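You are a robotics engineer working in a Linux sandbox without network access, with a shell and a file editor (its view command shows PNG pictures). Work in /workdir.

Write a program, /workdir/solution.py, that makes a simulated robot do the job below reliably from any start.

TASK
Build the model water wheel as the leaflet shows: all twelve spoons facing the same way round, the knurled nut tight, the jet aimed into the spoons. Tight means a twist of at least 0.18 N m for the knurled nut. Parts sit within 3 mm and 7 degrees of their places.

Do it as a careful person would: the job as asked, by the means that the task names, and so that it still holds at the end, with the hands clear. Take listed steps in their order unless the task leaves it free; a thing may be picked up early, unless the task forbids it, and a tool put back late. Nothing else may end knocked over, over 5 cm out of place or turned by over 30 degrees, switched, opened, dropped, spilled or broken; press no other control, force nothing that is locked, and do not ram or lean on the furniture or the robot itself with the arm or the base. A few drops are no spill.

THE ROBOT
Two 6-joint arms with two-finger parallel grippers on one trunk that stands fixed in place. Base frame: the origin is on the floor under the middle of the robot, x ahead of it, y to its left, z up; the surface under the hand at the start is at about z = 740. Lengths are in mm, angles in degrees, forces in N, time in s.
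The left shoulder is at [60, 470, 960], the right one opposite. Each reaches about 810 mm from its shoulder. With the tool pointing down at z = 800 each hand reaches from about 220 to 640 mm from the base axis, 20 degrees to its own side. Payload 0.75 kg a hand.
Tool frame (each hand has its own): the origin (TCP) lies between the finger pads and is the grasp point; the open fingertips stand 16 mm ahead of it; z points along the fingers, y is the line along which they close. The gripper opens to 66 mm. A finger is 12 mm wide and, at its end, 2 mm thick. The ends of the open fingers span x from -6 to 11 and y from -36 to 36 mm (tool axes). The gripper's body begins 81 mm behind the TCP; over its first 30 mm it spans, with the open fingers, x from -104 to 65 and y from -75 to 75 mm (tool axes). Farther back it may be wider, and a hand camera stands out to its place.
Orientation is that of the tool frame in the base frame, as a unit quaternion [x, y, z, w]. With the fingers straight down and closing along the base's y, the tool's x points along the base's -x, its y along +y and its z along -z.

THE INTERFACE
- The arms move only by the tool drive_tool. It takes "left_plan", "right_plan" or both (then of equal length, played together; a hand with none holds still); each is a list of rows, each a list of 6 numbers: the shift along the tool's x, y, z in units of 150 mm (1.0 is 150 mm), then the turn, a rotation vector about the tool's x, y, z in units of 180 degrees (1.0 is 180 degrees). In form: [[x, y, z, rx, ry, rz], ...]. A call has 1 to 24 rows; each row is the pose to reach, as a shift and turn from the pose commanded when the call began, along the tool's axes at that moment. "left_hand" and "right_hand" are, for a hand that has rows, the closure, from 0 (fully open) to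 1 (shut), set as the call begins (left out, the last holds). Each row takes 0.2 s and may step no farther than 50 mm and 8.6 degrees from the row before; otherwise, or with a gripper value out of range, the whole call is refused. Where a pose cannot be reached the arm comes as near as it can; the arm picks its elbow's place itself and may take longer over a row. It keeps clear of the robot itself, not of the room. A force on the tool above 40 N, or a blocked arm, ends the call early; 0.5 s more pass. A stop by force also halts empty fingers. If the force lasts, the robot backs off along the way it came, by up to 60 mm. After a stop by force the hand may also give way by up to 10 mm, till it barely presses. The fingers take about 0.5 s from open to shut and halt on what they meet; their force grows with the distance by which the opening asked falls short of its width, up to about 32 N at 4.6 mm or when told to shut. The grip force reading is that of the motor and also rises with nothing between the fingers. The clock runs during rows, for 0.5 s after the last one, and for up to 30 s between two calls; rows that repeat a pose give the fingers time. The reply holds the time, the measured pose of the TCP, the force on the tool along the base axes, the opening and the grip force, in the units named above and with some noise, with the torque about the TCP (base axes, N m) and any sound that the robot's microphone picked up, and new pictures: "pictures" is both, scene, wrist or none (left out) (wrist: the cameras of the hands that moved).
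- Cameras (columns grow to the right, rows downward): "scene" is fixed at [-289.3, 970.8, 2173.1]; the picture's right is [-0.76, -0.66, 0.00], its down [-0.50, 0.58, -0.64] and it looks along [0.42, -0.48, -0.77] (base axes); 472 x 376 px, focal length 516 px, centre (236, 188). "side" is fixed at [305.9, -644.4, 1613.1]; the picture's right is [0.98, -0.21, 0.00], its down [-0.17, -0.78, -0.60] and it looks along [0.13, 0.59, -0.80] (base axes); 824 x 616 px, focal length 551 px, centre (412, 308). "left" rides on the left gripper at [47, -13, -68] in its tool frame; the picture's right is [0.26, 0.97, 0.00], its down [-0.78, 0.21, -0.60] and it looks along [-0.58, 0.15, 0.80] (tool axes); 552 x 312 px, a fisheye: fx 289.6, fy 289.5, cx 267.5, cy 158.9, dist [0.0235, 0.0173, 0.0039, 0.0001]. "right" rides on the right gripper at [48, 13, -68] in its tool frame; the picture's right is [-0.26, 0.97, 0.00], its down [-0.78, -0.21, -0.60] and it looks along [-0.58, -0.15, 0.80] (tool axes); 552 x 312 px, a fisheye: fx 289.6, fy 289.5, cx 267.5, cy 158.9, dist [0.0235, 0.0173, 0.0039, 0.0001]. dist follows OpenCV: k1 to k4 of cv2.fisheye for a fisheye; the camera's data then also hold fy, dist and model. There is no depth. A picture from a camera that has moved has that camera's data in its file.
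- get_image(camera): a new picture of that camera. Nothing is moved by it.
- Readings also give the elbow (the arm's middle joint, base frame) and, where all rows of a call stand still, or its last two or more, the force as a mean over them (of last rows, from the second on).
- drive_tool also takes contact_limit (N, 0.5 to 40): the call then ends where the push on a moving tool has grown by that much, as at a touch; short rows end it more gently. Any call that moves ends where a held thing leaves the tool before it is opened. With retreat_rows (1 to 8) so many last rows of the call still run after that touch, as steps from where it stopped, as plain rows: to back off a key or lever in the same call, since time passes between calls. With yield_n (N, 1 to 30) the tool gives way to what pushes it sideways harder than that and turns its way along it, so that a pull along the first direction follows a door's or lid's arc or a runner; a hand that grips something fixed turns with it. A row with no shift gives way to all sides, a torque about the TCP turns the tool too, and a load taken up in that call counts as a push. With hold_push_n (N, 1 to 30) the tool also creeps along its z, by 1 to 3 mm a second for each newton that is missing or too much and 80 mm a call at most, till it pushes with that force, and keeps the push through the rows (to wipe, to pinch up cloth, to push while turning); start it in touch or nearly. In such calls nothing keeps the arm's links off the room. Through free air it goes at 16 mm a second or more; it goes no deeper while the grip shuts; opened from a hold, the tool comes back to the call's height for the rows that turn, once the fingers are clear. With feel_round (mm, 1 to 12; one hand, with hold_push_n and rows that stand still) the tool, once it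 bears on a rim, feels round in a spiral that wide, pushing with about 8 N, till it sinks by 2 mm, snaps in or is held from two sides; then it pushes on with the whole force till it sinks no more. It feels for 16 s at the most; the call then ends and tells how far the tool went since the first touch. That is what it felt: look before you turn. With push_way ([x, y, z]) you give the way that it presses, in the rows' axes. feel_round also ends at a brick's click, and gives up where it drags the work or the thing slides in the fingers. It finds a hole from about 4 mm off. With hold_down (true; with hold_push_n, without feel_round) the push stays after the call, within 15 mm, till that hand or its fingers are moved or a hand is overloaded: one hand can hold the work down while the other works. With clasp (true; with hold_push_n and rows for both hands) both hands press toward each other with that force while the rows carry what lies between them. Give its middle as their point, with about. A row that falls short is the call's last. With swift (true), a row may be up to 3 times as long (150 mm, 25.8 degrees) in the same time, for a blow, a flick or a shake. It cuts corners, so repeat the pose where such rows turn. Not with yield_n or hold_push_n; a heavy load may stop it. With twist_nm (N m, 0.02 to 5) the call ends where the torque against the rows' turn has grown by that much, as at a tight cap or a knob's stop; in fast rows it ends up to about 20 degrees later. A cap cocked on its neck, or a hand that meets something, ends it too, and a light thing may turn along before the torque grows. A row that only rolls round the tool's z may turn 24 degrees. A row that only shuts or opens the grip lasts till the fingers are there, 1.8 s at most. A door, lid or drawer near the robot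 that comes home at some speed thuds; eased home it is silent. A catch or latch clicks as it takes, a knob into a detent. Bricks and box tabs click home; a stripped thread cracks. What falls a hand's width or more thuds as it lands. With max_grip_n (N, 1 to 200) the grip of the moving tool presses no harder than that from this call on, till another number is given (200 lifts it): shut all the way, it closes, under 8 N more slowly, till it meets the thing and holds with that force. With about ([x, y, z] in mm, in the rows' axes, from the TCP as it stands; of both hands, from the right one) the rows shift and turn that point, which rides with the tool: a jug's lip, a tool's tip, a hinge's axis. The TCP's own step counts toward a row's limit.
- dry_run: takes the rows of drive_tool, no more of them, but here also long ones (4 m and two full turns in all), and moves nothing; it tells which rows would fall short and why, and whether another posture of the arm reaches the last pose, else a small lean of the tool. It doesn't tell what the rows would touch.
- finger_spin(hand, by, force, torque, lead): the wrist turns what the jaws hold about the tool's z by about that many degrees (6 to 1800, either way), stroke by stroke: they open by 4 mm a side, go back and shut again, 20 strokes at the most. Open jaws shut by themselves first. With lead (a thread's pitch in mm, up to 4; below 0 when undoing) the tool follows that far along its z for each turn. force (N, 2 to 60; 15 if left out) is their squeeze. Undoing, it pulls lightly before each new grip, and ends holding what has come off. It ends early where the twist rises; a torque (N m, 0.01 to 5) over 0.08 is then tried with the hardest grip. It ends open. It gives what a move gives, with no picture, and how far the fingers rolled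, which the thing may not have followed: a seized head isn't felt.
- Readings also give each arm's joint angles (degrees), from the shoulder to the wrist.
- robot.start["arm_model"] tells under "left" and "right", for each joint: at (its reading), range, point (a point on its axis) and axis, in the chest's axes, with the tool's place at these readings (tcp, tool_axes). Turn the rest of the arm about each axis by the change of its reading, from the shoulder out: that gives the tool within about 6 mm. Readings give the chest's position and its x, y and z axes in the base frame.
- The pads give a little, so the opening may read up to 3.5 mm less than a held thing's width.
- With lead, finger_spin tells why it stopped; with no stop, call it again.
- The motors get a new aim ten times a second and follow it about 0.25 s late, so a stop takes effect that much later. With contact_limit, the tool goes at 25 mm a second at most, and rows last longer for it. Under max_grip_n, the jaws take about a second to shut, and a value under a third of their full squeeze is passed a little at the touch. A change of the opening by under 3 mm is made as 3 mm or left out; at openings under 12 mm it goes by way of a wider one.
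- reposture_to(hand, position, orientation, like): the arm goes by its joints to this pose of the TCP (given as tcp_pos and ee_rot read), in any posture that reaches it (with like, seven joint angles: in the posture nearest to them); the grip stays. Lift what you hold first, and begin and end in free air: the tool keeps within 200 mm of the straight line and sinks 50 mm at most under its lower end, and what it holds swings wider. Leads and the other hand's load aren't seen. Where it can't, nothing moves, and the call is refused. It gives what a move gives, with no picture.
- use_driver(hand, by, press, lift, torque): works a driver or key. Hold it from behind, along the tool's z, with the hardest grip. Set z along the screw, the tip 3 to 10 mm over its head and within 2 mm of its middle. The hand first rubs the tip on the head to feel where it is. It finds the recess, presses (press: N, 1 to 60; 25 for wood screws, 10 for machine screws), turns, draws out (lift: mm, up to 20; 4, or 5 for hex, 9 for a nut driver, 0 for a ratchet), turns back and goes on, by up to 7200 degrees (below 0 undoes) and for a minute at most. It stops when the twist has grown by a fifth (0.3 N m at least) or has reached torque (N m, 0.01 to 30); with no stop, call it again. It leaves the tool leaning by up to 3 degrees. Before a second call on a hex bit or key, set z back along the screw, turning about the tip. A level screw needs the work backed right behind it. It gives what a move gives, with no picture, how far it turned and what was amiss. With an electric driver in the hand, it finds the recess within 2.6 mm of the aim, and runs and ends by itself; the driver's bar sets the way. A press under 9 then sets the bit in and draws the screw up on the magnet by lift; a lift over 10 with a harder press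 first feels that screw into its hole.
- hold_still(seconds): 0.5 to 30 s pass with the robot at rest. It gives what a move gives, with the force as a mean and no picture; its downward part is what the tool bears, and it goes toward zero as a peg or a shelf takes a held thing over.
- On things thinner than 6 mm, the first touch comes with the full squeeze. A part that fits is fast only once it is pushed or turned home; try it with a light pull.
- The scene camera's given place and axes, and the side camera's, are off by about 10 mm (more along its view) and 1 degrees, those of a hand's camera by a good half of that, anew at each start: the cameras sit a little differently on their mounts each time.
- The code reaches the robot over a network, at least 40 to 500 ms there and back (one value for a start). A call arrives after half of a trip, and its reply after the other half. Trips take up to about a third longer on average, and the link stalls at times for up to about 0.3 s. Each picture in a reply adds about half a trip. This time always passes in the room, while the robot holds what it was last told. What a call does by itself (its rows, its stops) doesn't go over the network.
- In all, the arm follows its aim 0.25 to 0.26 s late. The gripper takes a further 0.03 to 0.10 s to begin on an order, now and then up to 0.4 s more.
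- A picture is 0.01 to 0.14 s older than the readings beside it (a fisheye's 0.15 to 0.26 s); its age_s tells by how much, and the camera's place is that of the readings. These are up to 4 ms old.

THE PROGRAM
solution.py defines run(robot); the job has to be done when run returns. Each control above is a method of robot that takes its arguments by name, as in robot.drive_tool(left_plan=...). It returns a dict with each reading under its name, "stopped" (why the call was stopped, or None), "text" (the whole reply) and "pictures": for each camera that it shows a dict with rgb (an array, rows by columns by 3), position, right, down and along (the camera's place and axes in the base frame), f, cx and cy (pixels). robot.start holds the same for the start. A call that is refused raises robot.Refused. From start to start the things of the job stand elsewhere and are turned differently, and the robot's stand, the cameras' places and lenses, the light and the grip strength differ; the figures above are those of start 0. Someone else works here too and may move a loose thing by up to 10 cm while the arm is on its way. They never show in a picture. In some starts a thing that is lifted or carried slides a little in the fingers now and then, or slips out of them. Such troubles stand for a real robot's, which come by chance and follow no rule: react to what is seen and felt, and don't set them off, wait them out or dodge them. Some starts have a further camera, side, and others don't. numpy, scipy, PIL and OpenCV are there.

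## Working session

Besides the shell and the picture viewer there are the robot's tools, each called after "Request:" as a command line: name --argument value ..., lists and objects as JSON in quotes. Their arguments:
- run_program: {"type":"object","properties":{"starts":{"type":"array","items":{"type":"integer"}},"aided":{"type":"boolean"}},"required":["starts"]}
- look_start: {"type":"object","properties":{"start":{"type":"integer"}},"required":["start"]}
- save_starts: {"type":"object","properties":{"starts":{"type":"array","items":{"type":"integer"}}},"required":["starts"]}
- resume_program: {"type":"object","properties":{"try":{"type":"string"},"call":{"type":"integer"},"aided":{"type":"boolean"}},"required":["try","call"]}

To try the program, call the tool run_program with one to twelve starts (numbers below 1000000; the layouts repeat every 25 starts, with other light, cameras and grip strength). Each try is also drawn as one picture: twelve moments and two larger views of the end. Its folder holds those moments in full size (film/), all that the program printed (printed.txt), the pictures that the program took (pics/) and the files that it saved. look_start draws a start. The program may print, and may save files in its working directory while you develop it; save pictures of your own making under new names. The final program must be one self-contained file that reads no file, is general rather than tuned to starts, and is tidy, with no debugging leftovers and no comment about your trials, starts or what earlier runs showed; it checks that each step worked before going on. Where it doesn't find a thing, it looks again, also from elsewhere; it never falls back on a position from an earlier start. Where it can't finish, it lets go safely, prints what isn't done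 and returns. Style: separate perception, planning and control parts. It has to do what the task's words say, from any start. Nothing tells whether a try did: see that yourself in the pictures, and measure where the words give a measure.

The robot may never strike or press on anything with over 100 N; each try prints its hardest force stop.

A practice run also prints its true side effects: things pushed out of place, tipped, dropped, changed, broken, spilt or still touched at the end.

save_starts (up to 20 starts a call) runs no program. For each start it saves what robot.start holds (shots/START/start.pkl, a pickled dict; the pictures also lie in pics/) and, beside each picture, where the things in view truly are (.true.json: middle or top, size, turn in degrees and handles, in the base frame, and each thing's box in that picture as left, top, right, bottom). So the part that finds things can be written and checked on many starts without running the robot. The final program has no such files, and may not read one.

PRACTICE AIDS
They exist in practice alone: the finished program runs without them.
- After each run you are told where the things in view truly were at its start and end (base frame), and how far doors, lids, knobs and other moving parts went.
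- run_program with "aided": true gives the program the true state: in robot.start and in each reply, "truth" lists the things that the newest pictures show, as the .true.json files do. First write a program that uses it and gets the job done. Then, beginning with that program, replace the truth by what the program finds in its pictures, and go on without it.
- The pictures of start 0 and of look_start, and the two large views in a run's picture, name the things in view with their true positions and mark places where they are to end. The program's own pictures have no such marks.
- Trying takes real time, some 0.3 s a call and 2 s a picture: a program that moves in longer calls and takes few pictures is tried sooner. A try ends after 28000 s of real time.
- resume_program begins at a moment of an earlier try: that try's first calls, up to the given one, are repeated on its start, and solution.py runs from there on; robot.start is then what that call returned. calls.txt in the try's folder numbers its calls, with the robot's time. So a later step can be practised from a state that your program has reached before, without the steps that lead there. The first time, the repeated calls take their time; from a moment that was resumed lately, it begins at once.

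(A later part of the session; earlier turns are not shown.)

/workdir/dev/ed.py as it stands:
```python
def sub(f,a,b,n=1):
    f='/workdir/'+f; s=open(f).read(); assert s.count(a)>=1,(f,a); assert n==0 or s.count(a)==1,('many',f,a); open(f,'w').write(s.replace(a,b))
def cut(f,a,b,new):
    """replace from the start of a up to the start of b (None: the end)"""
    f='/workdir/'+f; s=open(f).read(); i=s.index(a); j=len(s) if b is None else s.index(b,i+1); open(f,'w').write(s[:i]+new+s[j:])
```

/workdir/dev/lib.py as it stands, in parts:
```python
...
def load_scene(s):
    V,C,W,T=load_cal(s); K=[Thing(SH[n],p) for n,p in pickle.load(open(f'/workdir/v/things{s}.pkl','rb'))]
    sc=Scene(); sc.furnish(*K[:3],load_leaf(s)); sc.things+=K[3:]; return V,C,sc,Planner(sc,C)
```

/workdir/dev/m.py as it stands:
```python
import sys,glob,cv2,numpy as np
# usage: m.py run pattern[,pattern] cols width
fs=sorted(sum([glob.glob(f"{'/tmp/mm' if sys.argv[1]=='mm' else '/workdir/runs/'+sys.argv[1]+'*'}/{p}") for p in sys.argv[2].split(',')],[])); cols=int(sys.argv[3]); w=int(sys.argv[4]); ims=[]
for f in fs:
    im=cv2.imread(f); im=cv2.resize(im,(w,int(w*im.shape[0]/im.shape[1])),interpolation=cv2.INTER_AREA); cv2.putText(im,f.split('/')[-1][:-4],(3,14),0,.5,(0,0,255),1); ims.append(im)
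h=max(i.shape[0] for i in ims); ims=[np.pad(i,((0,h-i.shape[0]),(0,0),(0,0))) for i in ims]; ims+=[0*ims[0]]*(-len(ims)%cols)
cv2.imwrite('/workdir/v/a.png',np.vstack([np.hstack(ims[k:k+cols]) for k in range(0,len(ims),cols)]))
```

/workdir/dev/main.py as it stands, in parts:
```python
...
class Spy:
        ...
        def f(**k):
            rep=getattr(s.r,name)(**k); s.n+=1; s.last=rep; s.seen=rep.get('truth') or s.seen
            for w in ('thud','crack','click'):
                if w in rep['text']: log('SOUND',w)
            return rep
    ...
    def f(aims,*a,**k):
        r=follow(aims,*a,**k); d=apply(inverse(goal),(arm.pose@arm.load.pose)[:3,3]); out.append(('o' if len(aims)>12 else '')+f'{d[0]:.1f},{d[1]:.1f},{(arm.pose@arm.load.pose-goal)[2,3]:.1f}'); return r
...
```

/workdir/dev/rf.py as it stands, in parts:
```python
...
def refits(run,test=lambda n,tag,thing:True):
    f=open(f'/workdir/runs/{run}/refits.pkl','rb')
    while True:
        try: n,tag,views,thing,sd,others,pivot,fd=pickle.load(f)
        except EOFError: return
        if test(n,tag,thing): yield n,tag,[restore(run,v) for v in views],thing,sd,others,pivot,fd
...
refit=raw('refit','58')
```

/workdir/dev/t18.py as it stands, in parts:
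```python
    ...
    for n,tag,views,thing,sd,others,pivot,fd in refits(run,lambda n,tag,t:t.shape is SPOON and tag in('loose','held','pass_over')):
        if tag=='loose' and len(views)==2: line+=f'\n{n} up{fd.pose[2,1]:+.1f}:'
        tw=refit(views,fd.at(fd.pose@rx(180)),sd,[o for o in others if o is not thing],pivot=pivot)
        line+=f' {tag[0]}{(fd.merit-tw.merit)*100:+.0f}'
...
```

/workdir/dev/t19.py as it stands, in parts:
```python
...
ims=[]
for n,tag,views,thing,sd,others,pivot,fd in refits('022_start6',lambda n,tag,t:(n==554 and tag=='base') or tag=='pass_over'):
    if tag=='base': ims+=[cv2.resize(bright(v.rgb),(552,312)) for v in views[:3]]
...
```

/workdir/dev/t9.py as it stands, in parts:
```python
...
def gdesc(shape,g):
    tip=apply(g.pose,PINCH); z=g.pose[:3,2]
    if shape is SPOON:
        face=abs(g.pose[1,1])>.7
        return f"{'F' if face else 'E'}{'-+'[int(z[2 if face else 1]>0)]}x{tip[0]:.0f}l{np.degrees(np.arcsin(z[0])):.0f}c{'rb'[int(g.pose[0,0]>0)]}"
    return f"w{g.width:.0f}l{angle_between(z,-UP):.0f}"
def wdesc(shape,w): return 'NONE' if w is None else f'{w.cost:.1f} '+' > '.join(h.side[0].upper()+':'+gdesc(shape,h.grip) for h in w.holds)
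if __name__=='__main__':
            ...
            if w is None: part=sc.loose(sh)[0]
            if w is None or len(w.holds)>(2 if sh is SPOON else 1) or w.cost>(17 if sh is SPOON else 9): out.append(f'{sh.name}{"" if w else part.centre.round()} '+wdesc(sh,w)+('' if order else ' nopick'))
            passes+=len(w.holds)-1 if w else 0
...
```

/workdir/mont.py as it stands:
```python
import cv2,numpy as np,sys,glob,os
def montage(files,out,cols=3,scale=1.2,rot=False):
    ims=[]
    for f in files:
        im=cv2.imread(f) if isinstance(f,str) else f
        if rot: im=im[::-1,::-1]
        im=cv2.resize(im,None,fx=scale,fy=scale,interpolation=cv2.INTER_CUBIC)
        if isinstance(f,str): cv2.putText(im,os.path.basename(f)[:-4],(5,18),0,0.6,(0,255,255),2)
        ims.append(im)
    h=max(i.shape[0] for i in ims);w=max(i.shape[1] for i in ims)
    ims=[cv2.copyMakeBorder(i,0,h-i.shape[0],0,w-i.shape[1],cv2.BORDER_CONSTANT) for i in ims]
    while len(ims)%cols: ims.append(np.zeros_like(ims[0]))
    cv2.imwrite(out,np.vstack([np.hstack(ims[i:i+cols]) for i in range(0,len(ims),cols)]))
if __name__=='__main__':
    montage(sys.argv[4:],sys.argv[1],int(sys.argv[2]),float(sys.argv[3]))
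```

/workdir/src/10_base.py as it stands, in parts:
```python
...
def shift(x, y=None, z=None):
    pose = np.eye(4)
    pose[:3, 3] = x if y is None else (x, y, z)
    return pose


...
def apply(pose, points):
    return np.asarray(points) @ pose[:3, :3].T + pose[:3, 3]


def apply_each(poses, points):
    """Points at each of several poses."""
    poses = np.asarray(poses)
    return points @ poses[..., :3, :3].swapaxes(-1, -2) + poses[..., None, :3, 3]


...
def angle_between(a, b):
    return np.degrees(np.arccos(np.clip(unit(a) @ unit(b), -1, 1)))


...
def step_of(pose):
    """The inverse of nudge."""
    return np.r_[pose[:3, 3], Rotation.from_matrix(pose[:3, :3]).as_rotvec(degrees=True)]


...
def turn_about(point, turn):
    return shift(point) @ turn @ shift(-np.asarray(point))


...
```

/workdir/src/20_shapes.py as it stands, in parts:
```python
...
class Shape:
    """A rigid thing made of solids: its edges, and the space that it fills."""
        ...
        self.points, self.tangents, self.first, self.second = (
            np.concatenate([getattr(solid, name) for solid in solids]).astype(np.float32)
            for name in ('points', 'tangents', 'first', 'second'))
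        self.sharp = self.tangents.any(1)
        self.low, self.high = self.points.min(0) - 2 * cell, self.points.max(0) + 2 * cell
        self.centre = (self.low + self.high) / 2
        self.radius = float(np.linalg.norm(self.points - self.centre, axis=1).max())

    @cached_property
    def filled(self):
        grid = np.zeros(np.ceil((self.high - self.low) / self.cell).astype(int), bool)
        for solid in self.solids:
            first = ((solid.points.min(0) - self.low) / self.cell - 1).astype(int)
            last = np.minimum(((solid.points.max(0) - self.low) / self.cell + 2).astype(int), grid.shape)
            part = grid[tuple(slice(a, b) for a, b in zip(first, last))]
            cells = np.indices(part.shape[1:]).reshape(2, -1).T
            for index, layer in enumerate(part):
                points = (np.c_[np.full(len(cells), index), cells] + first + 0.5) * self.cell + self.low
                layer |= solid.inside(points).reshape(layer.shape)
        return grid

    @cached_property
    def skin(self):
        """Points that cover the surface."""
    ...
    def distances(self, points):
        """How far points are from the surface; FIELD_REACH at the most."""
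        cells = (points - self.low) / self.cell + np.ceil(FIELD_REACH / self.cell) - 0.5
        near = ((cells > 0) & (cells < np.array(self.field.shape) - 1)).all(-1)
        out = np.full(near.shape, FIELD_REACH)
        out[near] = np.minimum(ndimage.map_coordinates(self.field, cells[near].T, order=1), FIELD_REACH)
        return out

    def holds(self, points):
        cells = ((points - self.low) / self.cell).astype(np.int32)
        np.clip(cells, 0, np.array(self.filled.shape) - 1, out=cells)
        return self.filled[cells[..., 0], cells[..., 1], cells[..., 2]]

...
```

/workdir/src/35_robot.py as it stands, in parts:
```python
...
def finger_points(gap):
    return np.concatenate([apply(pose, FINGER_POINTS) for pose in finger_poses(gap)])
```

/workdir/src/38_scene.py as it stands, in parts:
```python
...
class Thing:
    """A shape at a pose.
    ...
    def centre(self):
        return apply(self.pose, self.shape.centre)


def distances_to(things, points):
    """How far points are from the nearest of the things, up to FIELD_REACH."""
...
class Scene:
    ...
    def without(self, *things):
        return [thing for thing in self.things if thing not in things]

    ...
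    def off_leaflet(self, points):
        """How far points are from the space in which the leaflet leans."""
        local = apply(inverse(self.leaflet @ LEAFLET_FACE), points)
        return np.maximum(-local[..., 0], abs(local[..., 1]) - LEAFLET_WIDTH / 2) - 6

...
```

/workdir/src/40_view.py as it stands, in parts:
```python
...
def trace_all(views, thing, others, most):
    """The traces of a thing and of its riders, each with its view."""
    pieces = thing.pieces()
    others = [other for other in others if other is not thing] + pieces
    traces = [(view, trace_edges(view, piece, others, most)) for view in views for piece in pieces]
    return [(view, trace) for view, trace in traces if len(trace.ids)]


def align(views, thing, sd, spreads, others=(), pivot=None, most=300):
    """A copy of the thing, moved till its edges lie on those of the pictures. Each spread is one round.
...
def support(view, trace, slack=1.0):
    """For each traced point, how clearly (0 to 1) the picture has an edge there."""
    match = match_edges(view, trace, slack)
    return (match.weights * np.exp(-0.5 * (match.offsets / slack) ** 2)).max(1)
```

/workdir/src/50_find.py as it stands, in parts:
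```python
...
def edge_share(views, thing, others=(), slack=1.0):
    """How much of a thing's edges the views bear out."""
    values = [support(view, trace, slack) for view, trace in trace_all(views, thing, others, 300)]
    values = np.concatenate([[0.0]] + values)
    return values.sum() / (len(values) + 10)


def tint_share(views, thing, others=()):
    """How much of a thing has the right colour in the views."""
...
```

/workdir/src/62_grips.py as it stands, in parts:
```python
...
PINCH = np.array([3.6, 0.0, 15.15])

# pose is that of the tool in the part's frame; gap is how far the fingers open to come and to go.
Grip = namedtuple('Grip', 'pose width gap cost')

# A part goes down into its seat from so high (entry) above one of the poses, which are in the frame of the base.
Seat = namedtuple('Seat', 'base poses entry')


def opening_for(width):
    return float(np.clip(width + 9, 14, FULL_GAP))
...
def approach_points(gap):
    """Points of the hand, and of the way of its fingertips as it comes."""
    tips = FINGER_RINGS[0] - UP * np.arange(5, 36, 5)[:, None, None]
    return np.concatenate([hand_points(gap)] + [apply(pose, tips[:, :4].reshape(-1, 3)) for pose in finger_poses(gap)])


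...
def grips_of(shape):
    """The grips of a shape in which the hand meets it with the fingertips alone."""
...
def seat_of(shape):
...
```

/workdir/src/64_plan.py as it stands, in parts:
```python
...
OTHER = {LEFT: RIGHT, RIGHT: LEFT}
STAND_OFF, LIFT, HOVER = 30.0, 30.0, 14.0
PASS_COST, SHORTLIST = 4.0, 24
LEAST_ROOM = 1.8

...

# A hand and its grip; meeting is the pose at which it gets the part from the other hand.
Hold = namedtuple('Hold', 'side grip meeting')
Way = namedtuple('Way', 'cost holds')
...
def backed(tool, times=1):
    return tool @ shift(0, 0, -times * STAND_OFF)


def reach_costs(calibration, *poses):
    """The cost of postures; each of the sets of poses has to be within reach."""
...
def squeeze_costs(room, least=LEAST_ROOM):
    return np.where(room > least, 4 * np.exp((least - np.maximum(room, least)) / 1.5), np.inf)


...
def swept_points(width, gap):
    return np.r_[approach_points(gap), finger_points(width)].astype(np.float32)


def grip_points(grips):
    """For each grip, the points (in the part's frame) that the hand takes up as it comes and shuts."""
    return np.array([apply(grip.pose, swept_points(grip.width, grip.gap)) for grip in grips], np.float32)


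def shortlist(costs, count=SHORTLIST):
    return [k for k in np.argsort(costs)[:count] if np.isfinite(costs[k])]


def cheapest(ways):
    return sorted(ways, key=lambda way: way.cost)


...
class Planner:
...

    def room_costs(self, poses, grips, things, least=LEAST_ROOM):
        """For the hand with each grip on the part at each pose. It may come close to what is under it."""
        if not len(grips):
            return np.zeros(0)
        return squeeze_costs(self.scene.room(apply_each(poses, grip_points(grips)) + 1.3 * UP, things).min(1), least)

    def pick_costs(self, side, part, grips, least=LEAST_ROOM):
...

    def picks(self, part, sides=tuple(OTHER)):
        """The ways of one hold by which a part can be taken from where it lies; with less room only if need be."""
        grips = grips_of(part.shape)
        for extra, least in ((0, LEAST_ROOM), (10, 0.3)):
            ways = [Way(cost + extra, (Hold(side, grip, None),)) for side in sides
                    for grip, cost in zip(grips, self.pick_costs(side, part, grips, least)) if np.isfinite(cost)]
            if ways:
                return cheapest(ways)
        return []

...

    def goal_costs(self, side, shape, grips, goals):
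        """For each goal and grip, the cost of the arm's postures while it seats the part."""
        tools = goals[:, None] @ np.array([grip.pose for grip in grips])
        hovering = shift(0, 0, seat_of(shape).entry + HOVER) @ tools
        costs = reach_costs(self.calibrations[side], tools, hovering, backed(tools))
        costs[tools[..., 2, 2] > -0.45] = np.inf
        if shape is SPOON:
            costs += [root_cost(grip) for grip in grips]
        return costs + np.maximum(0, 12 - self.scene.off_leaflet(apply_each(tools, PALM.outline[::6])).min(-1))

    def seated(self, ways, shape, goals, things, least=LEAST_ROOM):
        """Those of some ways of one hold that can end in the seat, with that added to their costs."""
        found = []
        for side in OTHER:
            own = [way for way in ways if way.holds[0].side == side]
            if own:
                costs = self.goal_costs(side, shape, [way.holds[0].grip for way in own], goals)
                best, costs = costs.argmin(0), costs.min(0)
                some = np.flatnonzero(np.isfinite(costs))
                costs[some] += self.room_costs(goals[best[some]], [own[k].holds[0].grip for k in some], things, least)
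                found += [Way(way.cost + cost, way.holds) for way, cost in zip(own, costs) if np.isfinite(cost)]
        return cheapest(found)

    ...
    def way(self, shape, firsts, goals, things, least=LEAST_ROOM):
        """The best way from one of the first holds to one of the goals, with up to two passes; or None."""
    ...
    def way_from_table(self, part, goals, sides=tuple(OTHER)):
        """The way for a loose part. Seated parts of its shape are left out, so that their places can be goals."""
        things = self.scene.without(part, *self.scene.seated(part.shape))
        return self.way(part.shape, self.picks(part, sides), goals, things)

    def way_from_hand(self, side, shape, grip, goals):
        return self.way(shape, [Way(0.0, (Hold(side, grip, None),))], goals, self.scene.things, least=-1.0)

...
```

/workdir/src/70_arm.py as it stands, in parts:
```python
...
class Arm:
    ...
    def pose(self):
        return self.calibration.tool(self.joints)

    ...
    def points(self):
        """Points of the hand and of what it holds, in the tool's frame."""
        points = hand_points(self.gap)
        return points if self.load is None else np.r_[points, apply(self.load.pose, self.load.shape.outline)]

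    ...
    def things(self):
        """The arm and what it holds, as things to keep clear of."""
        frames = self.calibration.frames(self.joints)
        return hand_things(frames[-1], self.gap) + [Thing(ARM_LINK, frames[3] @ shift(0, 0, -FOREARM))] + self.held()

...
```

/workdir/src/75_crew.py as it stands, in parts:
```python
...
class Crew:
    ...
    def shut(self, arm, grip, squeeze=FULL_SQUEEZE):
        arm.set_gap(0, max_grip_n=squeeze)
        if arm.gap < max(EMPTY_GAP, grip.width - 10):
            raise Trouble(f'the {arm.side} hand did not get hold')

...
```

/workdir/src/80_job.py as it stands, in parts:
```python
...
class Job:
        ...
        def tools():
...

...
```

```bash
cd /workdir/dev; export OMP_NUM_THREADS=1 OPENBLAS_NUM_THREADS=1; echo $PYTHONPATH; python3 - <<'E'
from lib import *
for s in (HUB,SPOON,RACK,FINGER):
    s.filled; t=time.time(); f=s.field; t=time.time()-t
    grid = np.pad(s.filled, int(np.ceil(FIELD_REACH / s.cell)))
    o=np.where(grid,0.5-ndimage.distance_transform_edt(grid),ndimage.distance_transform_edt(~grid)-0.5)*s.cell
    print(s.name,f.dtype,abs(np.minimum(o,15)-np.minimum(f,15)).max(),round(t,2))
print(len(grips_of(SPOON)))
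E
```

```text
hub float32 1.5200595999687039e-06 0.42
spoon float32 2.0928184323310006e-06 0.07
rack float32 1.6487328853287408e-06 0.14
finger float32 1.5200595999687039e-06 0.07
675
```

```bash
cd /workdir/dev; export OMP_NUM_THREADS=1 OPENBLAS_NUM_THREADS=1; python3 - <<'E'
from ed import *
sub('src/62_grips.py','''# pose is that of the tool in the part's frame; gap is how far the fingers open to come and to go.
Grip = namedtuple('Grip', 'pose width gap cost')
''','''# pose is that of the tool in the part's frame; gap is how far the fingers open to come and to go.
Grip = namedtuple('Grip', 'pose width gap cost')

# Where room is tight, the hand may come tilted or to one side of its grip: the part gives way as the fingers shut.
STRAIGHT = np.eye(4)
ASKEW = [turn_about(PINCH - 2 * UP, rx(tilt)) @ shift(0, aside, 0)
         for tilt, aside in itertools.product((0, -15, 15, -30, 30), (0, -1.5, 1.5, -3, 3))]
''')
sub('src/64_plan.py','''# A hand and its grip; meeting is the pose at which it gets the part from the other hand.
Hold = namedtuple('Hold', 'side grip meeting')''','''# A hand and its grip; meeting is the pose at which it gets the part from the other hand.
Hold = namedtuple('Hold', 'side grip meeting askew', defaults=(None, STRAIGHT))''')
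sub('src/64_plan.py','Hold(side, grip, None)','Hold(side, grip)',0)
sub('src/64_plan.py','''def shortlist(''','''@cache
def askew_grips(shape):
    """For each way of coming askew, the grips of a shape as the hand then comes, with what that costs."""
    found = []
    for askew in ASKEW:
        grips = [grip._replace(pose=grip.pose @ askew) for grip in grips_of(shape)]
        room = shape.distances(grip_points([grip._replace(width=grip.gap) for grip in grips])).min(1)
        extras = squeeze_costs(room, TIGHT_ROOM) + np.linalg.norm(step_of(askew)[3:]) / 20
        found.append([grip._replace(cost=grip.cost + extra) for grip, extra in zip(grips, extras)])
    return found


def shortlist(''')
sub('src/64_plan.py','LEAST_ROOM = 1.8','LEAST_ROOM, TIGHT_ROOM = 1.8, 0.3')
cut('src/64_plan.py','    def picks(self','    def goal_costs(','''    def picks(self, part, sides, tight):
        """The ways of one hold by which a part can be taken from where it lies, with good room or tight."""
        grips, ways = grips_of(part.shape), []
        for side in sides:
            costs = np.array([self.pick_costs(side, part, some, TIGHT_ROOM) for some in askew_grips(part.shape)]
                             if tight else [self.pick_costs(side, part, grips)])
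            ways += [Way(cost, (Hold(side, grip, askew=ASKEW[k]),))
                     for grip, cost, k in zip(grips, costs.min(0), costs.argmin(0)) if np.isfinite(cost)]
        return cheapest(ways)

    def in_turn(self, parts):
        """Some loose parts, the easiest to take first, and those last on which another lies."""
        def cost(part):
            above = apply(part.pose, part.shape.outline) + np.multiply.outer([4, 9, 16, 25], UP)[:, None]
            covered = distances_to([other for other in parts if other is not part], above).min() < 0.5
            return min([way.cost for way in self.picks(part, OTHER, False)], default=50) + 100 * covered
        return sorted(parts, key=cost)

''')
cut('src/64_plan.py','        return costs + np.maximum(0, 12','    def seated(','''        some = np.isfinite(costs)
        costs[some] += np.maximum(0, 12 - self.scene.off_leaflet(apply_each(tools[some], PALM.corners)).min(-1))
        return costs

''')
cut('src/64_plan.py','        return self.way(part.shape, self.picks','    def way_from_hand','''        ways = (self.way(part.shape, self.picks(part, sides, tight), goals, things) for tight in (False, True))
        return next(filter(None, ways), None)

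''')
sub('src/20_shapes.py','''    @cached_property
    def inner(self):''','''    @cached_property
    def corners(self):
        """The outermost points in some directions."""
        ways = np.array(list(itertools.product((-1, 0, 1), repeat=3))) + 0.01
        return self.points[np.unique((self.points @ ways.T).argmax(0))]

    @cached_property
    def inner(self):''')
sub('dev/t9.py',"""+('' if order else ' nopick'))""",""")""")
sub('dev/t9.py',"""' > '.join(h.side[0].upper()+':'+gdesc(shape,h.grip) for h in w.holds)""","""' > '.join(h.side[0].upper()+':'+gdesc(shape,h.grip)+adesc(h.askew) for h in w.holds)
def adesc(a): return '' if np.allclose(a,np.eye(4)) else f'~{step_of(a)[3]:.0f}/{apply(a,PINCH-2*UP)[1]:.1f}'""")
E
cat > t22.py <<'E'
from lib import *
from t9 import wdesc
cases=[(1,546,223),(1,397,399),(3,390,402),(5,392,113),(5,287,261),(7,377,393),(8,246,207),(9,514,398),(14,287,312),(17,464,456),(19,347,303),(21,323,67),(22,632,355),(23,233,439),(24,251,324),(2,505,397),(18,340,307),(4,234,272)]
for s,x,y in cases:
    V,C,sc,P=load_scene(s)
    p=min(sc.all(SPOON),key=lambda k:np.linalg.norm(k.centre[:2]-[x,y]))
    hub=sc.all(HUB)[0]; hub.pose=sc.all(STAND)[0].pose@seat_of(HUB).poses[0]
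    sc.things[:]=[t for t in sc.things if t.shape is not SPOON or t is p]
    t=time.time(); a=P.picks(p,OTHER,False); b=P.picks(p,OTHER,True); t=time.time()-t
    w=P.way_from_table(p,hub.pose@seat_of(SPOON).poses); r=''
    if w:
        h=w.holds[0]; pts=apply(p.pose@h.grip.pose@h.askew,approach_points(h.grip.gap)); r=f'room {sc.room(pts+1.3*UP,sc.without(p)).min():.1f} own {distances_to([p],pts).min():.1f} down {angle_between((p.pose@h.grip.pose@h.askew)[:3,2],-UP):.0f}'
    print(s,x,y,len(a),len(b),f'{t:.1f}s',wdesc(SPOON,w),r,flush=True)
E
python3 t22.py
```

```text
1 546 223 0 72 3.0s 10.2 L:F-x31l-15cr~-30/-1.3 room 0.9 own 0.8 down 35
1 397 399 0 231 0.7s 9.2 L:F-x27l-15cr~0/-3.0 room 0.7 own 1.7 down 33
3 390 402 0 40 0.5s 16.2 L:F+x14l0cr~30/2.6 > R:F-x31l-15cr room 0.9 own 1.1 down 52
5 392 113 0 164 0.7s 8.8 L:E+x9l0cb~15/0.0 > R:F-x31l-15cr room 5.8 own 3.8 down 18
5 287 261 2 137 0.7s 5.6 L:F-x31l-15cr~-30/0.0 room 2.1 own 1.9 down 12
7 377 393 0 14 0.6s 16.3 L:E+x20l0cb~30/-2.6 > R:F-x36l-30cr room 1.6 own 1.4 down 28
8 246 207 0 0 0.6s NONE 
9 514 398 0 54 0.5s 10.9 L:E-x14l0cb~-15/-1.4 > R:F-x31l-30cr room 1.2 own 3.2 down 25
14 287 312 0 98 0.6s 10.2 L:E+x9l0cb~0/-3.0 > R:F-x31l-15cr room 1.7 own 1.7 down 1
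17 464 456 0 99 0.6s 11.3 L:F-x27l-15cr~-30/-2.6 room 1.3 own 0.8 down 55
19 347 303 0 41 0.7s 13.3 L:E+x14l0cb~-30/1.3 > R:F-x31l-30cr room 1.6 own 2.0 down 30
21 323 67 0 118 0.9s 12.2 L:E+x14l0cb~-15/-2.9 > R:F-x31l-30cr room 1.4 own 1.5 down 15
22 632 355 0 34 0.4s 13.2 L:E+x9l0cr~30/0.0 > R:F-x31l-15cr room 0.9 own 2.5 down 25
23 233 439 0 95 0.4s 8.8 L:E-x9l0cr~15/0.0 > R:F-x31l-15cr room 3.8 own 3.8 down 15
24 251 324 0 70 0.6s 8.1 L:F-x27l-15cr~-30/0.0 room 1.1 own 2.7 down 13
2 505 397 0 210 0.6s 9.3 L:F-x31l-15cr~-30/-1.3 room 0.8 own 0.8 down 13
18 340 307 0 143 0.6s 9.1 L:E-x9l0cb~0/1.5 > R:F-x31l-15cr room 2.6 own 3.2 down 2
4 234 272 15 63 0.6s 9.4 L:E-x4l0cb > R:F-x31l-15cr room 2.4 own 4.7 down 3
```

```bash
cd /workdir/dev; export OMP_NUM_THREADS=1 OPENBLAS_NUM_THREADS=1; python3 - <<'E'
from ed import *
cut('src/64_plan.py','    def room_costs(','    def picks(self','''    def room_costs(self, poses, grips, things, least=LEAST_ROOM, rub=0.0):
        """For the hand with each grip on the part at each pose. It may come close to what is under it."""
        if not len(grips):
            return np.zeros(0)
        room = self.scene.room(apply_each(poses, grip_points(grips)) + 1.3 * UP, things)
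        return squeeze_costs((room + rub).min(1), least)

    def pick_costs(self, side, part, grips, tight=False):
        tools = part.pose @ np.array([grip.pose for grip in grips])
        costs = reach_costs(self.calibrations[side], tools, backed(tools), shift(0, 0, LIFT) @ tools)
        costs += [grip.cost for grip in grips] + 2 * (1 + tools[:, 2, 2]) + 12 * tight * abs(tools[:, 2, 1])
        costs[tools[:, 2, 2] > -0.4] = np.inf
        some = np.flatnonzero(np.isfinite(costs))
        costs[some] += self.room_costs(part.pose, [grips[k] for k in some], self.scene.without(part),
                                       *((TIGHT_ROOM, RUB) if tight else ()))
        return costs

''')
sub('src/64_plan.py','self.pick_costs(side, part, some, TIGHT_ROOM)','self.pick_costs(side, part, some, True)')
sub('src/64_plan.py','''    return np.r_[approach_points(gap), finger_points(width)].astype(np.float32)
''','''    return np.r_[approach_points(gap), finger_points(width)].astype(np.float32)


# Where room is tight, the sloping backs of the fingers may rub by so much, for each of the swept points.
RUB = np.clip(abs(swept_points(0, 0)[:, 1]) - 1.4, 0, 2.5) * (swept_points(0, 0)[:, 2] > 0)
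''')
E
python3 t22.py
```

```text
1 546 223 0 126 3.1s 11.8 L:E+x4l0cb~-30/0.0 > R:F-x31l-15cr room 2.4 own 2.5 down 4
1 397 399 0 265 0.7s 9.4 L:F-x31l-15cr~-30/-1.3 room 1.4 own 0.8 down 12
3 390 402 0 64 0.5s 18.1 L:E+x37l0cb~0/3.0 > R:E-x15l15cb > L:F-x31l-30cr room -0.4 own 2.0 down 8
5 392 113 0 164 0.8s 9.2 L:E+x4l0cb~30/0.0 > R:F-x31l-15cr room 4.9 own 2.8 down 11
5 287 261 2 144 0.7s 5.2 L:F-x31l-15cr~-30/0.0 room 2.1 own 1.9 down 12
7 377 393 0 25 0.6s 17.5 L:E+x37l0cb~0/3.0 > R:E-x15l15cb > L:F-x31l-30cr room -0.8 own 2.0 down 3
8 246 207 0 28 0.6s 18.6 L:E+x37l0cr~0/-3.0 > R:E-x15l15cb > L:F-x31l-30cr room -1.0 own 2.0 down 7
9 514 398 0 60 0.5s 15.9 L:E-x14l0cb~-15/-1.4 > R:F-x31l-30cr room 1.2 own 3.2 down 25
14 287 312 0 157 0.6s 8.7 L:E+x15l15cb~0/-1.5 > R:F-x31l-15cr room -0.7 own 3.2 down 16
17 464 456 0 128 0.6s 10.5 L:E+x4l0cr~0/3.0 > R:F-x31l-15cr room -0.3 own 1.7 down 5
19 347 303 0 82 0.6s 15.8 L:E+x26l30cb~0/-3.0 > R:F-x36l-30cr room -1.8 own 1.7 down 29
21 323 67 0 189 0.8s 10.3 L:E+x14l0cb~0/-3.0 > R:F-x31l-30cr room -0.2 own 1.7 down 1
22 632 355 0 52 0.3s 18.0 L:E+x26l15cb~0/-3.0 > R:F-x36l-30cr room -1.0 own 1.7 down 17
23 233 439 0 96 0.4s 11.9 L:E-x9l0cr~15/0.0 > R:F-x31l-15cr room 3.8 own 3.8 down 15
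24 251 324 0 96 0.6s 8.4 L:F-x27l-15cr~-30/0.0 room 1.1 own 2.7 down 13
2 505 397 0 225 0.6s 10.6 L:F-x31l-15cr~-30/-1.3 room 0.8 own 0.8 down 13
18 340 307 0 159 0.6s 8.7 L:E-x9l0cb~0/1.5 > R:F-x31l-15cr room 1.6 own 3.2 down 2
4 234 272 15 63 0.6s 9.4 L:E-x4l0cb > R:F-x31l-15cr room 2.4 own 4.7 down 3
```

```bash
cd /workdir/dev; export OMP_NUM_THREADS=1 OPENBLAS_NUM_THREADS=1; cat > t23.py <<'E'
from rf import *
BOWL=Shape('bowl',SPOON.solids[2:],0.75); STEM=Shape('stem',SPOON.solids[:2],0.75); LOOKS[BOWL]=LOOKS[SPOON]
def bowl_margin(views,fd,others,sd):
    m=[]
    for turn in (0,180):
        pose=fd.pose@rx(turn); o=[*others,Thing(STEM,pose)]
        b=align(views,Thing(BOWL,pose),sd,NARROW,o); m.append((edge_share(views,b,o,1.0),tint_share(views,b,o)))
    return np.subtract(*m)
for run in sys.argv[1:]:
    L={}; last=None
    for n,tag,views,thing,sd,others,pivot,fd in refits(run,lambda n,tag,t:t.shape is SPOON and tag in('sits','pass_over')):
        if (n,tag)==last: continue
        last=n,tag; others=[o for o in others if o is not thing]
        tw=refit(views,fd.at(fd.pose@rx(180)),sd,others,pivot=pivot)
        e,t=bowl_margin(views,fd,others,np.array([.7,.7,.7,1.5,1.5,1.5]))
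        L.setdefault(tag,[]).append(f'{n}:{(fd.merit-tw.merit)*100:+.0f}/{e*100:+.0f},{t*100:+.0f}')
    for k in L: print(run,k,' '.join(L[k]))
E
python3 t23.py 022_start6 022_start2 022_start4 022_start18
```

```text
022_start6 sits 165:+6/+16,+0 186:+3/+16,-6 206:+8/+19,+8 226:+3/+22,-6 262:+4/+21,-10 280:+6/+21,-1 315:+3/+20,-15 349:+4/+14,+14 394:+4/+35,+20 457:+1/+30,+19 494:+6/+26,+4 548:+10/+37,-1 554:+11/+19,+13
022_start6 pass_over 330:-17/+14,+8 372:+6/+13,+5 436:-1/+19,+6 475:+2/+25,+2 512:-9/+16,+23 527:+10/+38,-5
022_start2 sits 126:+14/+48,+14 146:+20/+53,+14 165:+17/+45,+8 221:+14/+45,+12 242:+27/+59,+16 285:+17/+55,+14 320:+29/+37,+18 356:+20/+30,+13 389:+11/+21,+18 425:+24/+36,+8 472:-20/-35,-17 475:-14/-35,-6 554:+23/+61,+23
022_start2 pass_over 300:+22/+23,+5 337:+26/+34,+16 371:+24/+37,+7 405:+27/+43,+6 456:-11/-30,+2 519:-2/+0,+0 534:+11/+40,+10 606:+1/+0,+0 622:-26/-15,-21 643:-1/+0,+0 659:+16/+42,+10
022_start4 sits 123:+11/+34,+8 145:+14/+46,+4 185:+17/+39,+14 205:+20/+58,+5 247:+19/+49,+5 314:+19/+24,+22 413:+13/+55,+18 461:+12/+20,+24 509:+30/+28,+26 545:+18/+48,+23
022_start4 pass_over 261:-15/-45,+2 278:+1/+1,+0 292:+15/+17,+12 356:-6/-36,+2 379:-1/+0,+0 394:+7/+16,+9 430:+18/+20,-0 489:+18/+27,+6 524:+26/+36,+10 580:+24/+24,+8
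022_start18 sits 122:+16/+60,+5 141:+11/+33,+14 161:+3/+35,+11 202:+10/+39,+13 315:+19/+29,+23 337:+13/+42,+7 372:+28/+40,+9 410:+7/+32,+7 446:-20/-41,-21 449:-29/-45,-26 511:+17/+30,+14 562:+24/+37,+21
022_start18 pass_over 219:-42/+15,-7 224:-36/+13,-8 229:-40/+20,-11 234:-37/+22,-9 239:-39/+17,-6 244:-40/+15,-7 249:-34/+17,-7 254:-34/+11,-0 265:-36/+14,-8 284:-3/-2,+0 299:+1/+31,-9 353:+20/+37,+8 423:-11/-22,+1 492:+18/+47,+1 544:+14/+16,+6 593:+18/+31,+5
```

```bash
cd /workdir; mkdir -p /tmp/mm; rm -f /tmp/mm/*; for p in 18:0219 18:0284 18:0299 18:0423 2:0519 2:0456 2:0606 6:0330 6:0512 6:0436 4:0379 4:0356; do s=${p%:*}; n=${p#*:}; cp runs/022_start$s/o${n}_pass* /tmp/mm/s${s}_$n.jpg; done; python3 dev/m.py mm '*.jpg' 3 560
```

```text
(no output)
```

View /workdir/v/a.png

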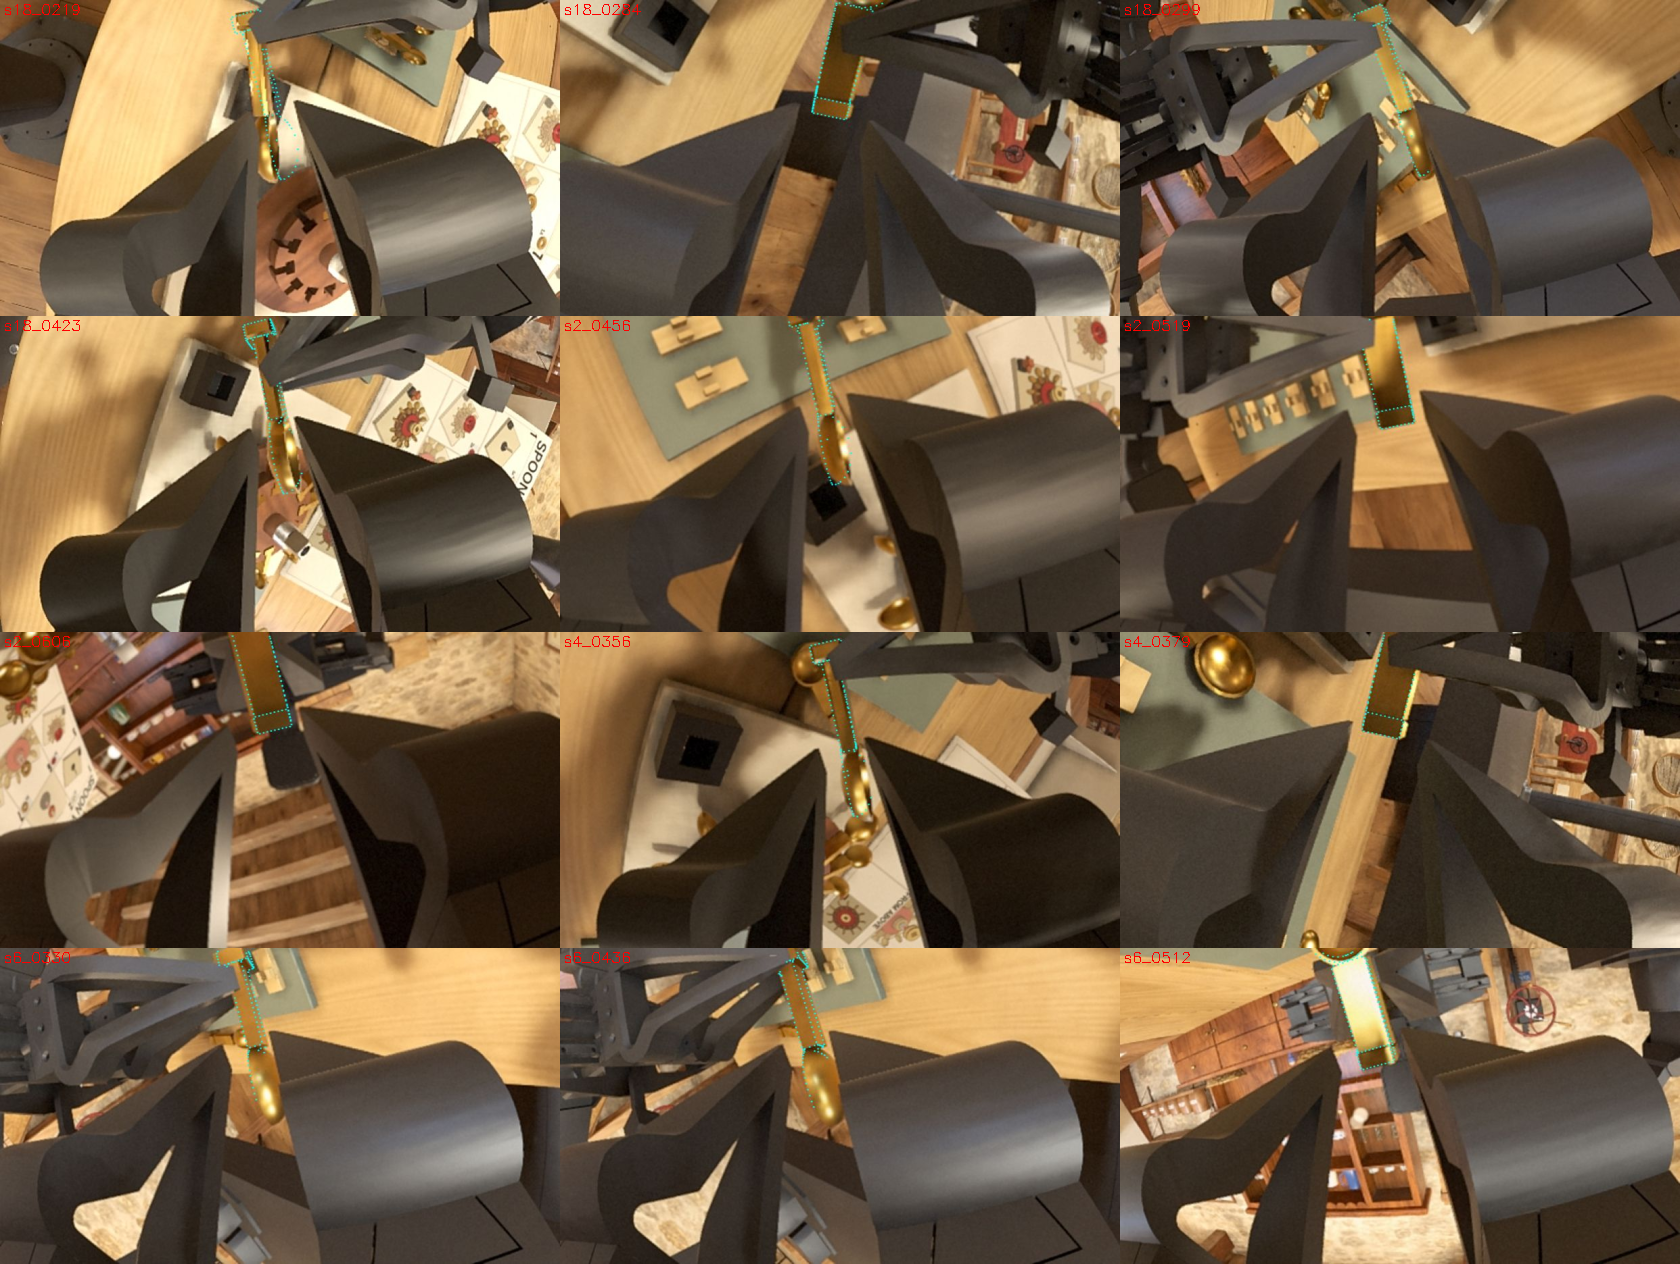

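```bash
cd /workdir/dev; export OMP_NUM_THREADS=1 OPENBLAS_NUM_THREADS=1; cat > t23.py <<'E'
from rf import *
BOWL=Shape('bowl',SPOON.solids[2:],0.75); STEM=Shape('stem',SPOON.solids[:2],0.75); LOOKS[BOWL]=LOOKS[SPOON]
for run in sys.argv[1:]:
    line=''; last=None
    for n,tag,views,thing,sd,others,pivot,fd in refits(run,lambda n,tag,t:t.shape is SPOON and tag in('sits','pass_over','loose')):
        if (n,tag)==last: continue
        last=n,tag; others=[o for o in others if o is not thing]; g=[]
        if tag=='pass_over': sd=np.array([3,3,3,4,4,4])
        F=[refit(views,thing.at(thing.pose@rx(t)),sd,others) for t in (0,180)]
        b=[edge_share(views,Thing(BOWL,f.pose),others) for f in F]
        if tag=='loose' and len(views)==2: line+=f'\n{n} up{fd.pose[2,1]:+.1f}:'
        line+=f' {tag[0]}{(F[0].merit-F[1].merit)*100:+.0f}/{(b[0]-b[1])*100:+.0f}'+(f'({max(f.merit for f in F):.2f})' if tag[0]=='p' else '')
    print(run,line)
E
python3 t23.py 022_start6 022_start2 022_start4 022_start18
```

```text
022_start6 
146 up+0.0: l+20/+49 l+19/+47 s+4/+12
169 up-0.0: l+17/+39 l+13/+38 s+5/+19
190 up-0.0: l+17/+32 l+17/+43 s+9/+9
209 up-0.0: l+18/+34 l+16/+34 s+4/+19
245 up-0.0: l+16/+35 l+14/+37 s+4/+27
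265 up-0.0: l+22/+36 l+17/+32 s+8/+20
298 up-0.0: l+13/+32 l+10/+15 s+5/+21
319 up-1.0: l+3/+9 l+3/+7 p+5/+13(1.00) s+5/+15
355 up-1.0: l+3/+4 l+6/+9 p+5/+14(1.02) s+8/+35
421 up-1.0: l+2/+5 l-0/+12 p+8/+17(1.08) s+5/+30
462 up-1.0: l+3/+22 l+2/+15 p+3/+22(0.98) s+5/+23
499 up+1.0: l+7/+17 l+7/+19 p-1/+1(0.94) p+10/+39(0.85) s+11/+41 s+10/+16
022_start2 
106 up+0.0: l+14/+34 l+14/+35 s+19/+49
129 up-0.0: l+16/+34 l+18/+38 s+18/+51
149 up-0.0: l+15/+40 l+17/+40 s+20/+52
190 up-0.0: l+19/+39 l+19/+50 s+19/+45
225 up-0.0: l+24/+38 l+23/+58 s+28/+55
266 up-0.0: l+16/+45 l+18/+48 s+16/+47
289 up-1.0: l+3/+14 l+2/-1 p+20/-16(0.78) s+31/+29
324 up+0.0: l+9/+4 l+7/+13 p+25/+34(1.12) s+21/+27
361 up-1.0: l+0/+3 l+3/+19 p+22/+28(1.02) s+12/+12
394 up-1.0: l+2/+1 l-4/-14 p+27/+39(1.03) s+31/+40
444 up+1.0: l+5/+12 l+1/+5 p-12/-37(1.06) s-18/-31 s-15/-38
475 up-0.0: l-13/-35
498 up+0.0: l+0/+0
505 up-0.0: l+11/+12 l+14/+23 p+1/+5(1.08) p+12/+43(1.01) s+22/+59
557 up-0.6: l+5/+15 l+6/+19 l+8/+21 l+5/+27
588 up-0.6: l+8/+28 l+6/+17 p-0/+0(1.08) p-22/-29(1.01) p+0/+0(1.15) p+26/+38(0.94)
022_start4 
106 up-0.1: l+14/+37 l+12/+44 s+13/+32
126 up-0.0: l+23/+41 l+21/+44 s+14/+43
169 up+0.0: l+9/+28 l+13/+28 s+16/+38
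188 up+0.0: l+16/+42 l+17/+41 s+22/+55
230 up+0.0: l+16/+37 l+17/+35 s+18/+49
250 up+1.0: l+4/+9 l+3/+5 p-9/-44(1.01) p+0/-8(0.78) p+15/+23(1.00) s+17/+28
319 up+1.0: l-3/+2 l-2/-1
340 up+1.0: l-2/-2 l-1/-2 p-8/-29(1.01) p-1/+0(1.18) p+11/+18(0.84) s+28/+46
417 up-1.0: l+5/+15 l+3/+6 p+33/+17(1.03) s+16/+16
467 up-1.0: l+3/+11 l+6/+15
477 up-1.0: l-0/+2 l+1/-10 p+26/+15(1.03) s+29/+28
513 up-1.0: l-2/+2 l-2/+3 p+30/+41(1.02) s+25/+40
568 up-1.0: l+6/+4 l+2/+7 p+24/+25(1.05)
022_start18 
104 up-0.0: l+12/+34 l+16/+44 s+18/+51
125 up-0.0: l+14/+33 l+11/+26 s+14/+32
144 up+0.0: l+15/+29 l+13/+30 s+4/+29
185 up+0.0: l+16/+32 l+15/+34 s+11/+37
206 up+1.0: l-1/+2 l-1/-1 p-29/-18(0.89) p-31/-17(0.79) p-33/-15(0.89) p-36/-19(0.89) p-33/-22(0.94) p-31/-15(0.94) p-36/-17(0.87) p-36/-24(0.86) p-31/-20(0.88) p-2/-4(1.08) p+52/+19(1.03) s+19/+27
321 up-0.0: l+15/+32 l+12/+32 s+12/+41
341 up-1.0: l+1/-1 l+2/+17 p+26/+22(1.11) s+30/+38
394 up+0.0: l+19/+52 l+14/+36 s+9/+27
413 up+1.0: l-1/+3 l-1/-8 p-3/-31(0.97) s-20/-46 s-28/-52
449 up+0.0: l-17/-40
472 up+0.0: l-28/-8
478 up-0.0: l+14/+28 l+14/+30 p+28/+48(1.07) s+18/+31
532 up-1.0: l-0/+5 l-1/+3 p+16/+24(1.11) s+25/+36
583 up-1.0: l+5/+22 l+1/+9 p+19/+29(1.10) l+7/+11 l+8/+13 l+6/+9 l+5/+3
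```

```bash
cd /workdir/dev; export OMP_NUM_THREADS=1 OPENBLAS_NUM_THREADS=1; cat > t24.py <<'E'
from rf import *
rng=np.random.default_rng(0)
R={}
for run in sys.argv[1:]:
    for n,tag,views,thing,sd,others,pivot,fd in refits(run,lambda n,tag,t:tag=='base'):
        key=thing.shape.name+('L' if thing.riders else '')
        def stats(f,o):
            v=np.concatenate([[0]]+[support(v,t,1.5) for v,t in trace_all(views[-1:],f,o,300)]); return f.merit,edge_share(views,f,o,1.5),v.mean(),len(v)
        R.setdefault(key+' true',[]).append(stats(fd,others))
        if thing.shape is STAND or n%3==0:
          for _ in range(3 if thing.shape is STAND else 1):
            a=rng.uniform(0,360); d=rng.uniform(10,90); mv=shift(apply(rz(a),[d,0,0]))@turn_about(fd.place,rz(rng.uniform(-10,10)))
            o=[x.at(mv@x.pose) if x.base is not None or x.shape is STAND else x for x in others]
            f=refit(views,fd.at(mv@fd.pose),sd,o); off=np.linalg.norm(f.centre-fd.centre)
            R.setdefault(key+(' wrong' if off>4 else ' back'),[]).append(stats(f,o))
for k in sorted(R):
    A=np.array(R[k]); print(k,len(A),*[np.percentile(A[:,j],[0,5,50,95,100]).round(2) for j in range(4)])
E
python3 t24.py 022_start6 022_start2 022_start4 022_start18
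```

```text
hub true 137 [0.   0.   1.   1.08 1.1 ] [0.   0.   0.69 0.75 0.76] [0.   0.   0.73 0.82 0.84] [  1.    1.   64.   96.8 301. ]
hub wrong 46 [0.   0.   0.28 0.5  0.52] [0.   0.   0.16 0.22 0.24] [0.   0.   0.16 0.26 0.51] [  1.    1.   77.5 184.5 278. ]
hubL true 37 [0.77 0.8  0.94 1.   1.04] [0.43 0.53 0.65 0.71 0.73] [0.17 0.54 0.64 0.72 0.74] [ 405.   514.8 1076.  1593.6 1942. ]
hubL wrong 10 [0.28 0.3  0.36 0.46 0.47] [0.13 0.14 0.18 0.26 0.3 ] [0.16 0.16 0.19 0.29 0.34] [ 220.   321.7  724.5 1267.8 1275. ]
stand back 1 [1.12 1.12 1.12 1.12 1.12] [0.85 0.85 0.85 0.85 0.85] [0.84 0.84 0.84 0.84 0.84] [299. 299. 299. 299. 299.]
stand true 25 [1.04 1.04 1.1  1.13 1.13] [0.76 0.76 0.82 0.85 0.85] [0.61 0.61 0.82 0.89 0.92] [  7.  10. 128. 315. 326.]
stand wrong 74 [0.34 0.35 0.41 0.54 0.64] [0.06 0.07 0.13 0.27 0.37] [0.03 0.07 0.17 0.45 0.58] [ 11.    12.65 158.5  301.2  356.  ]
```

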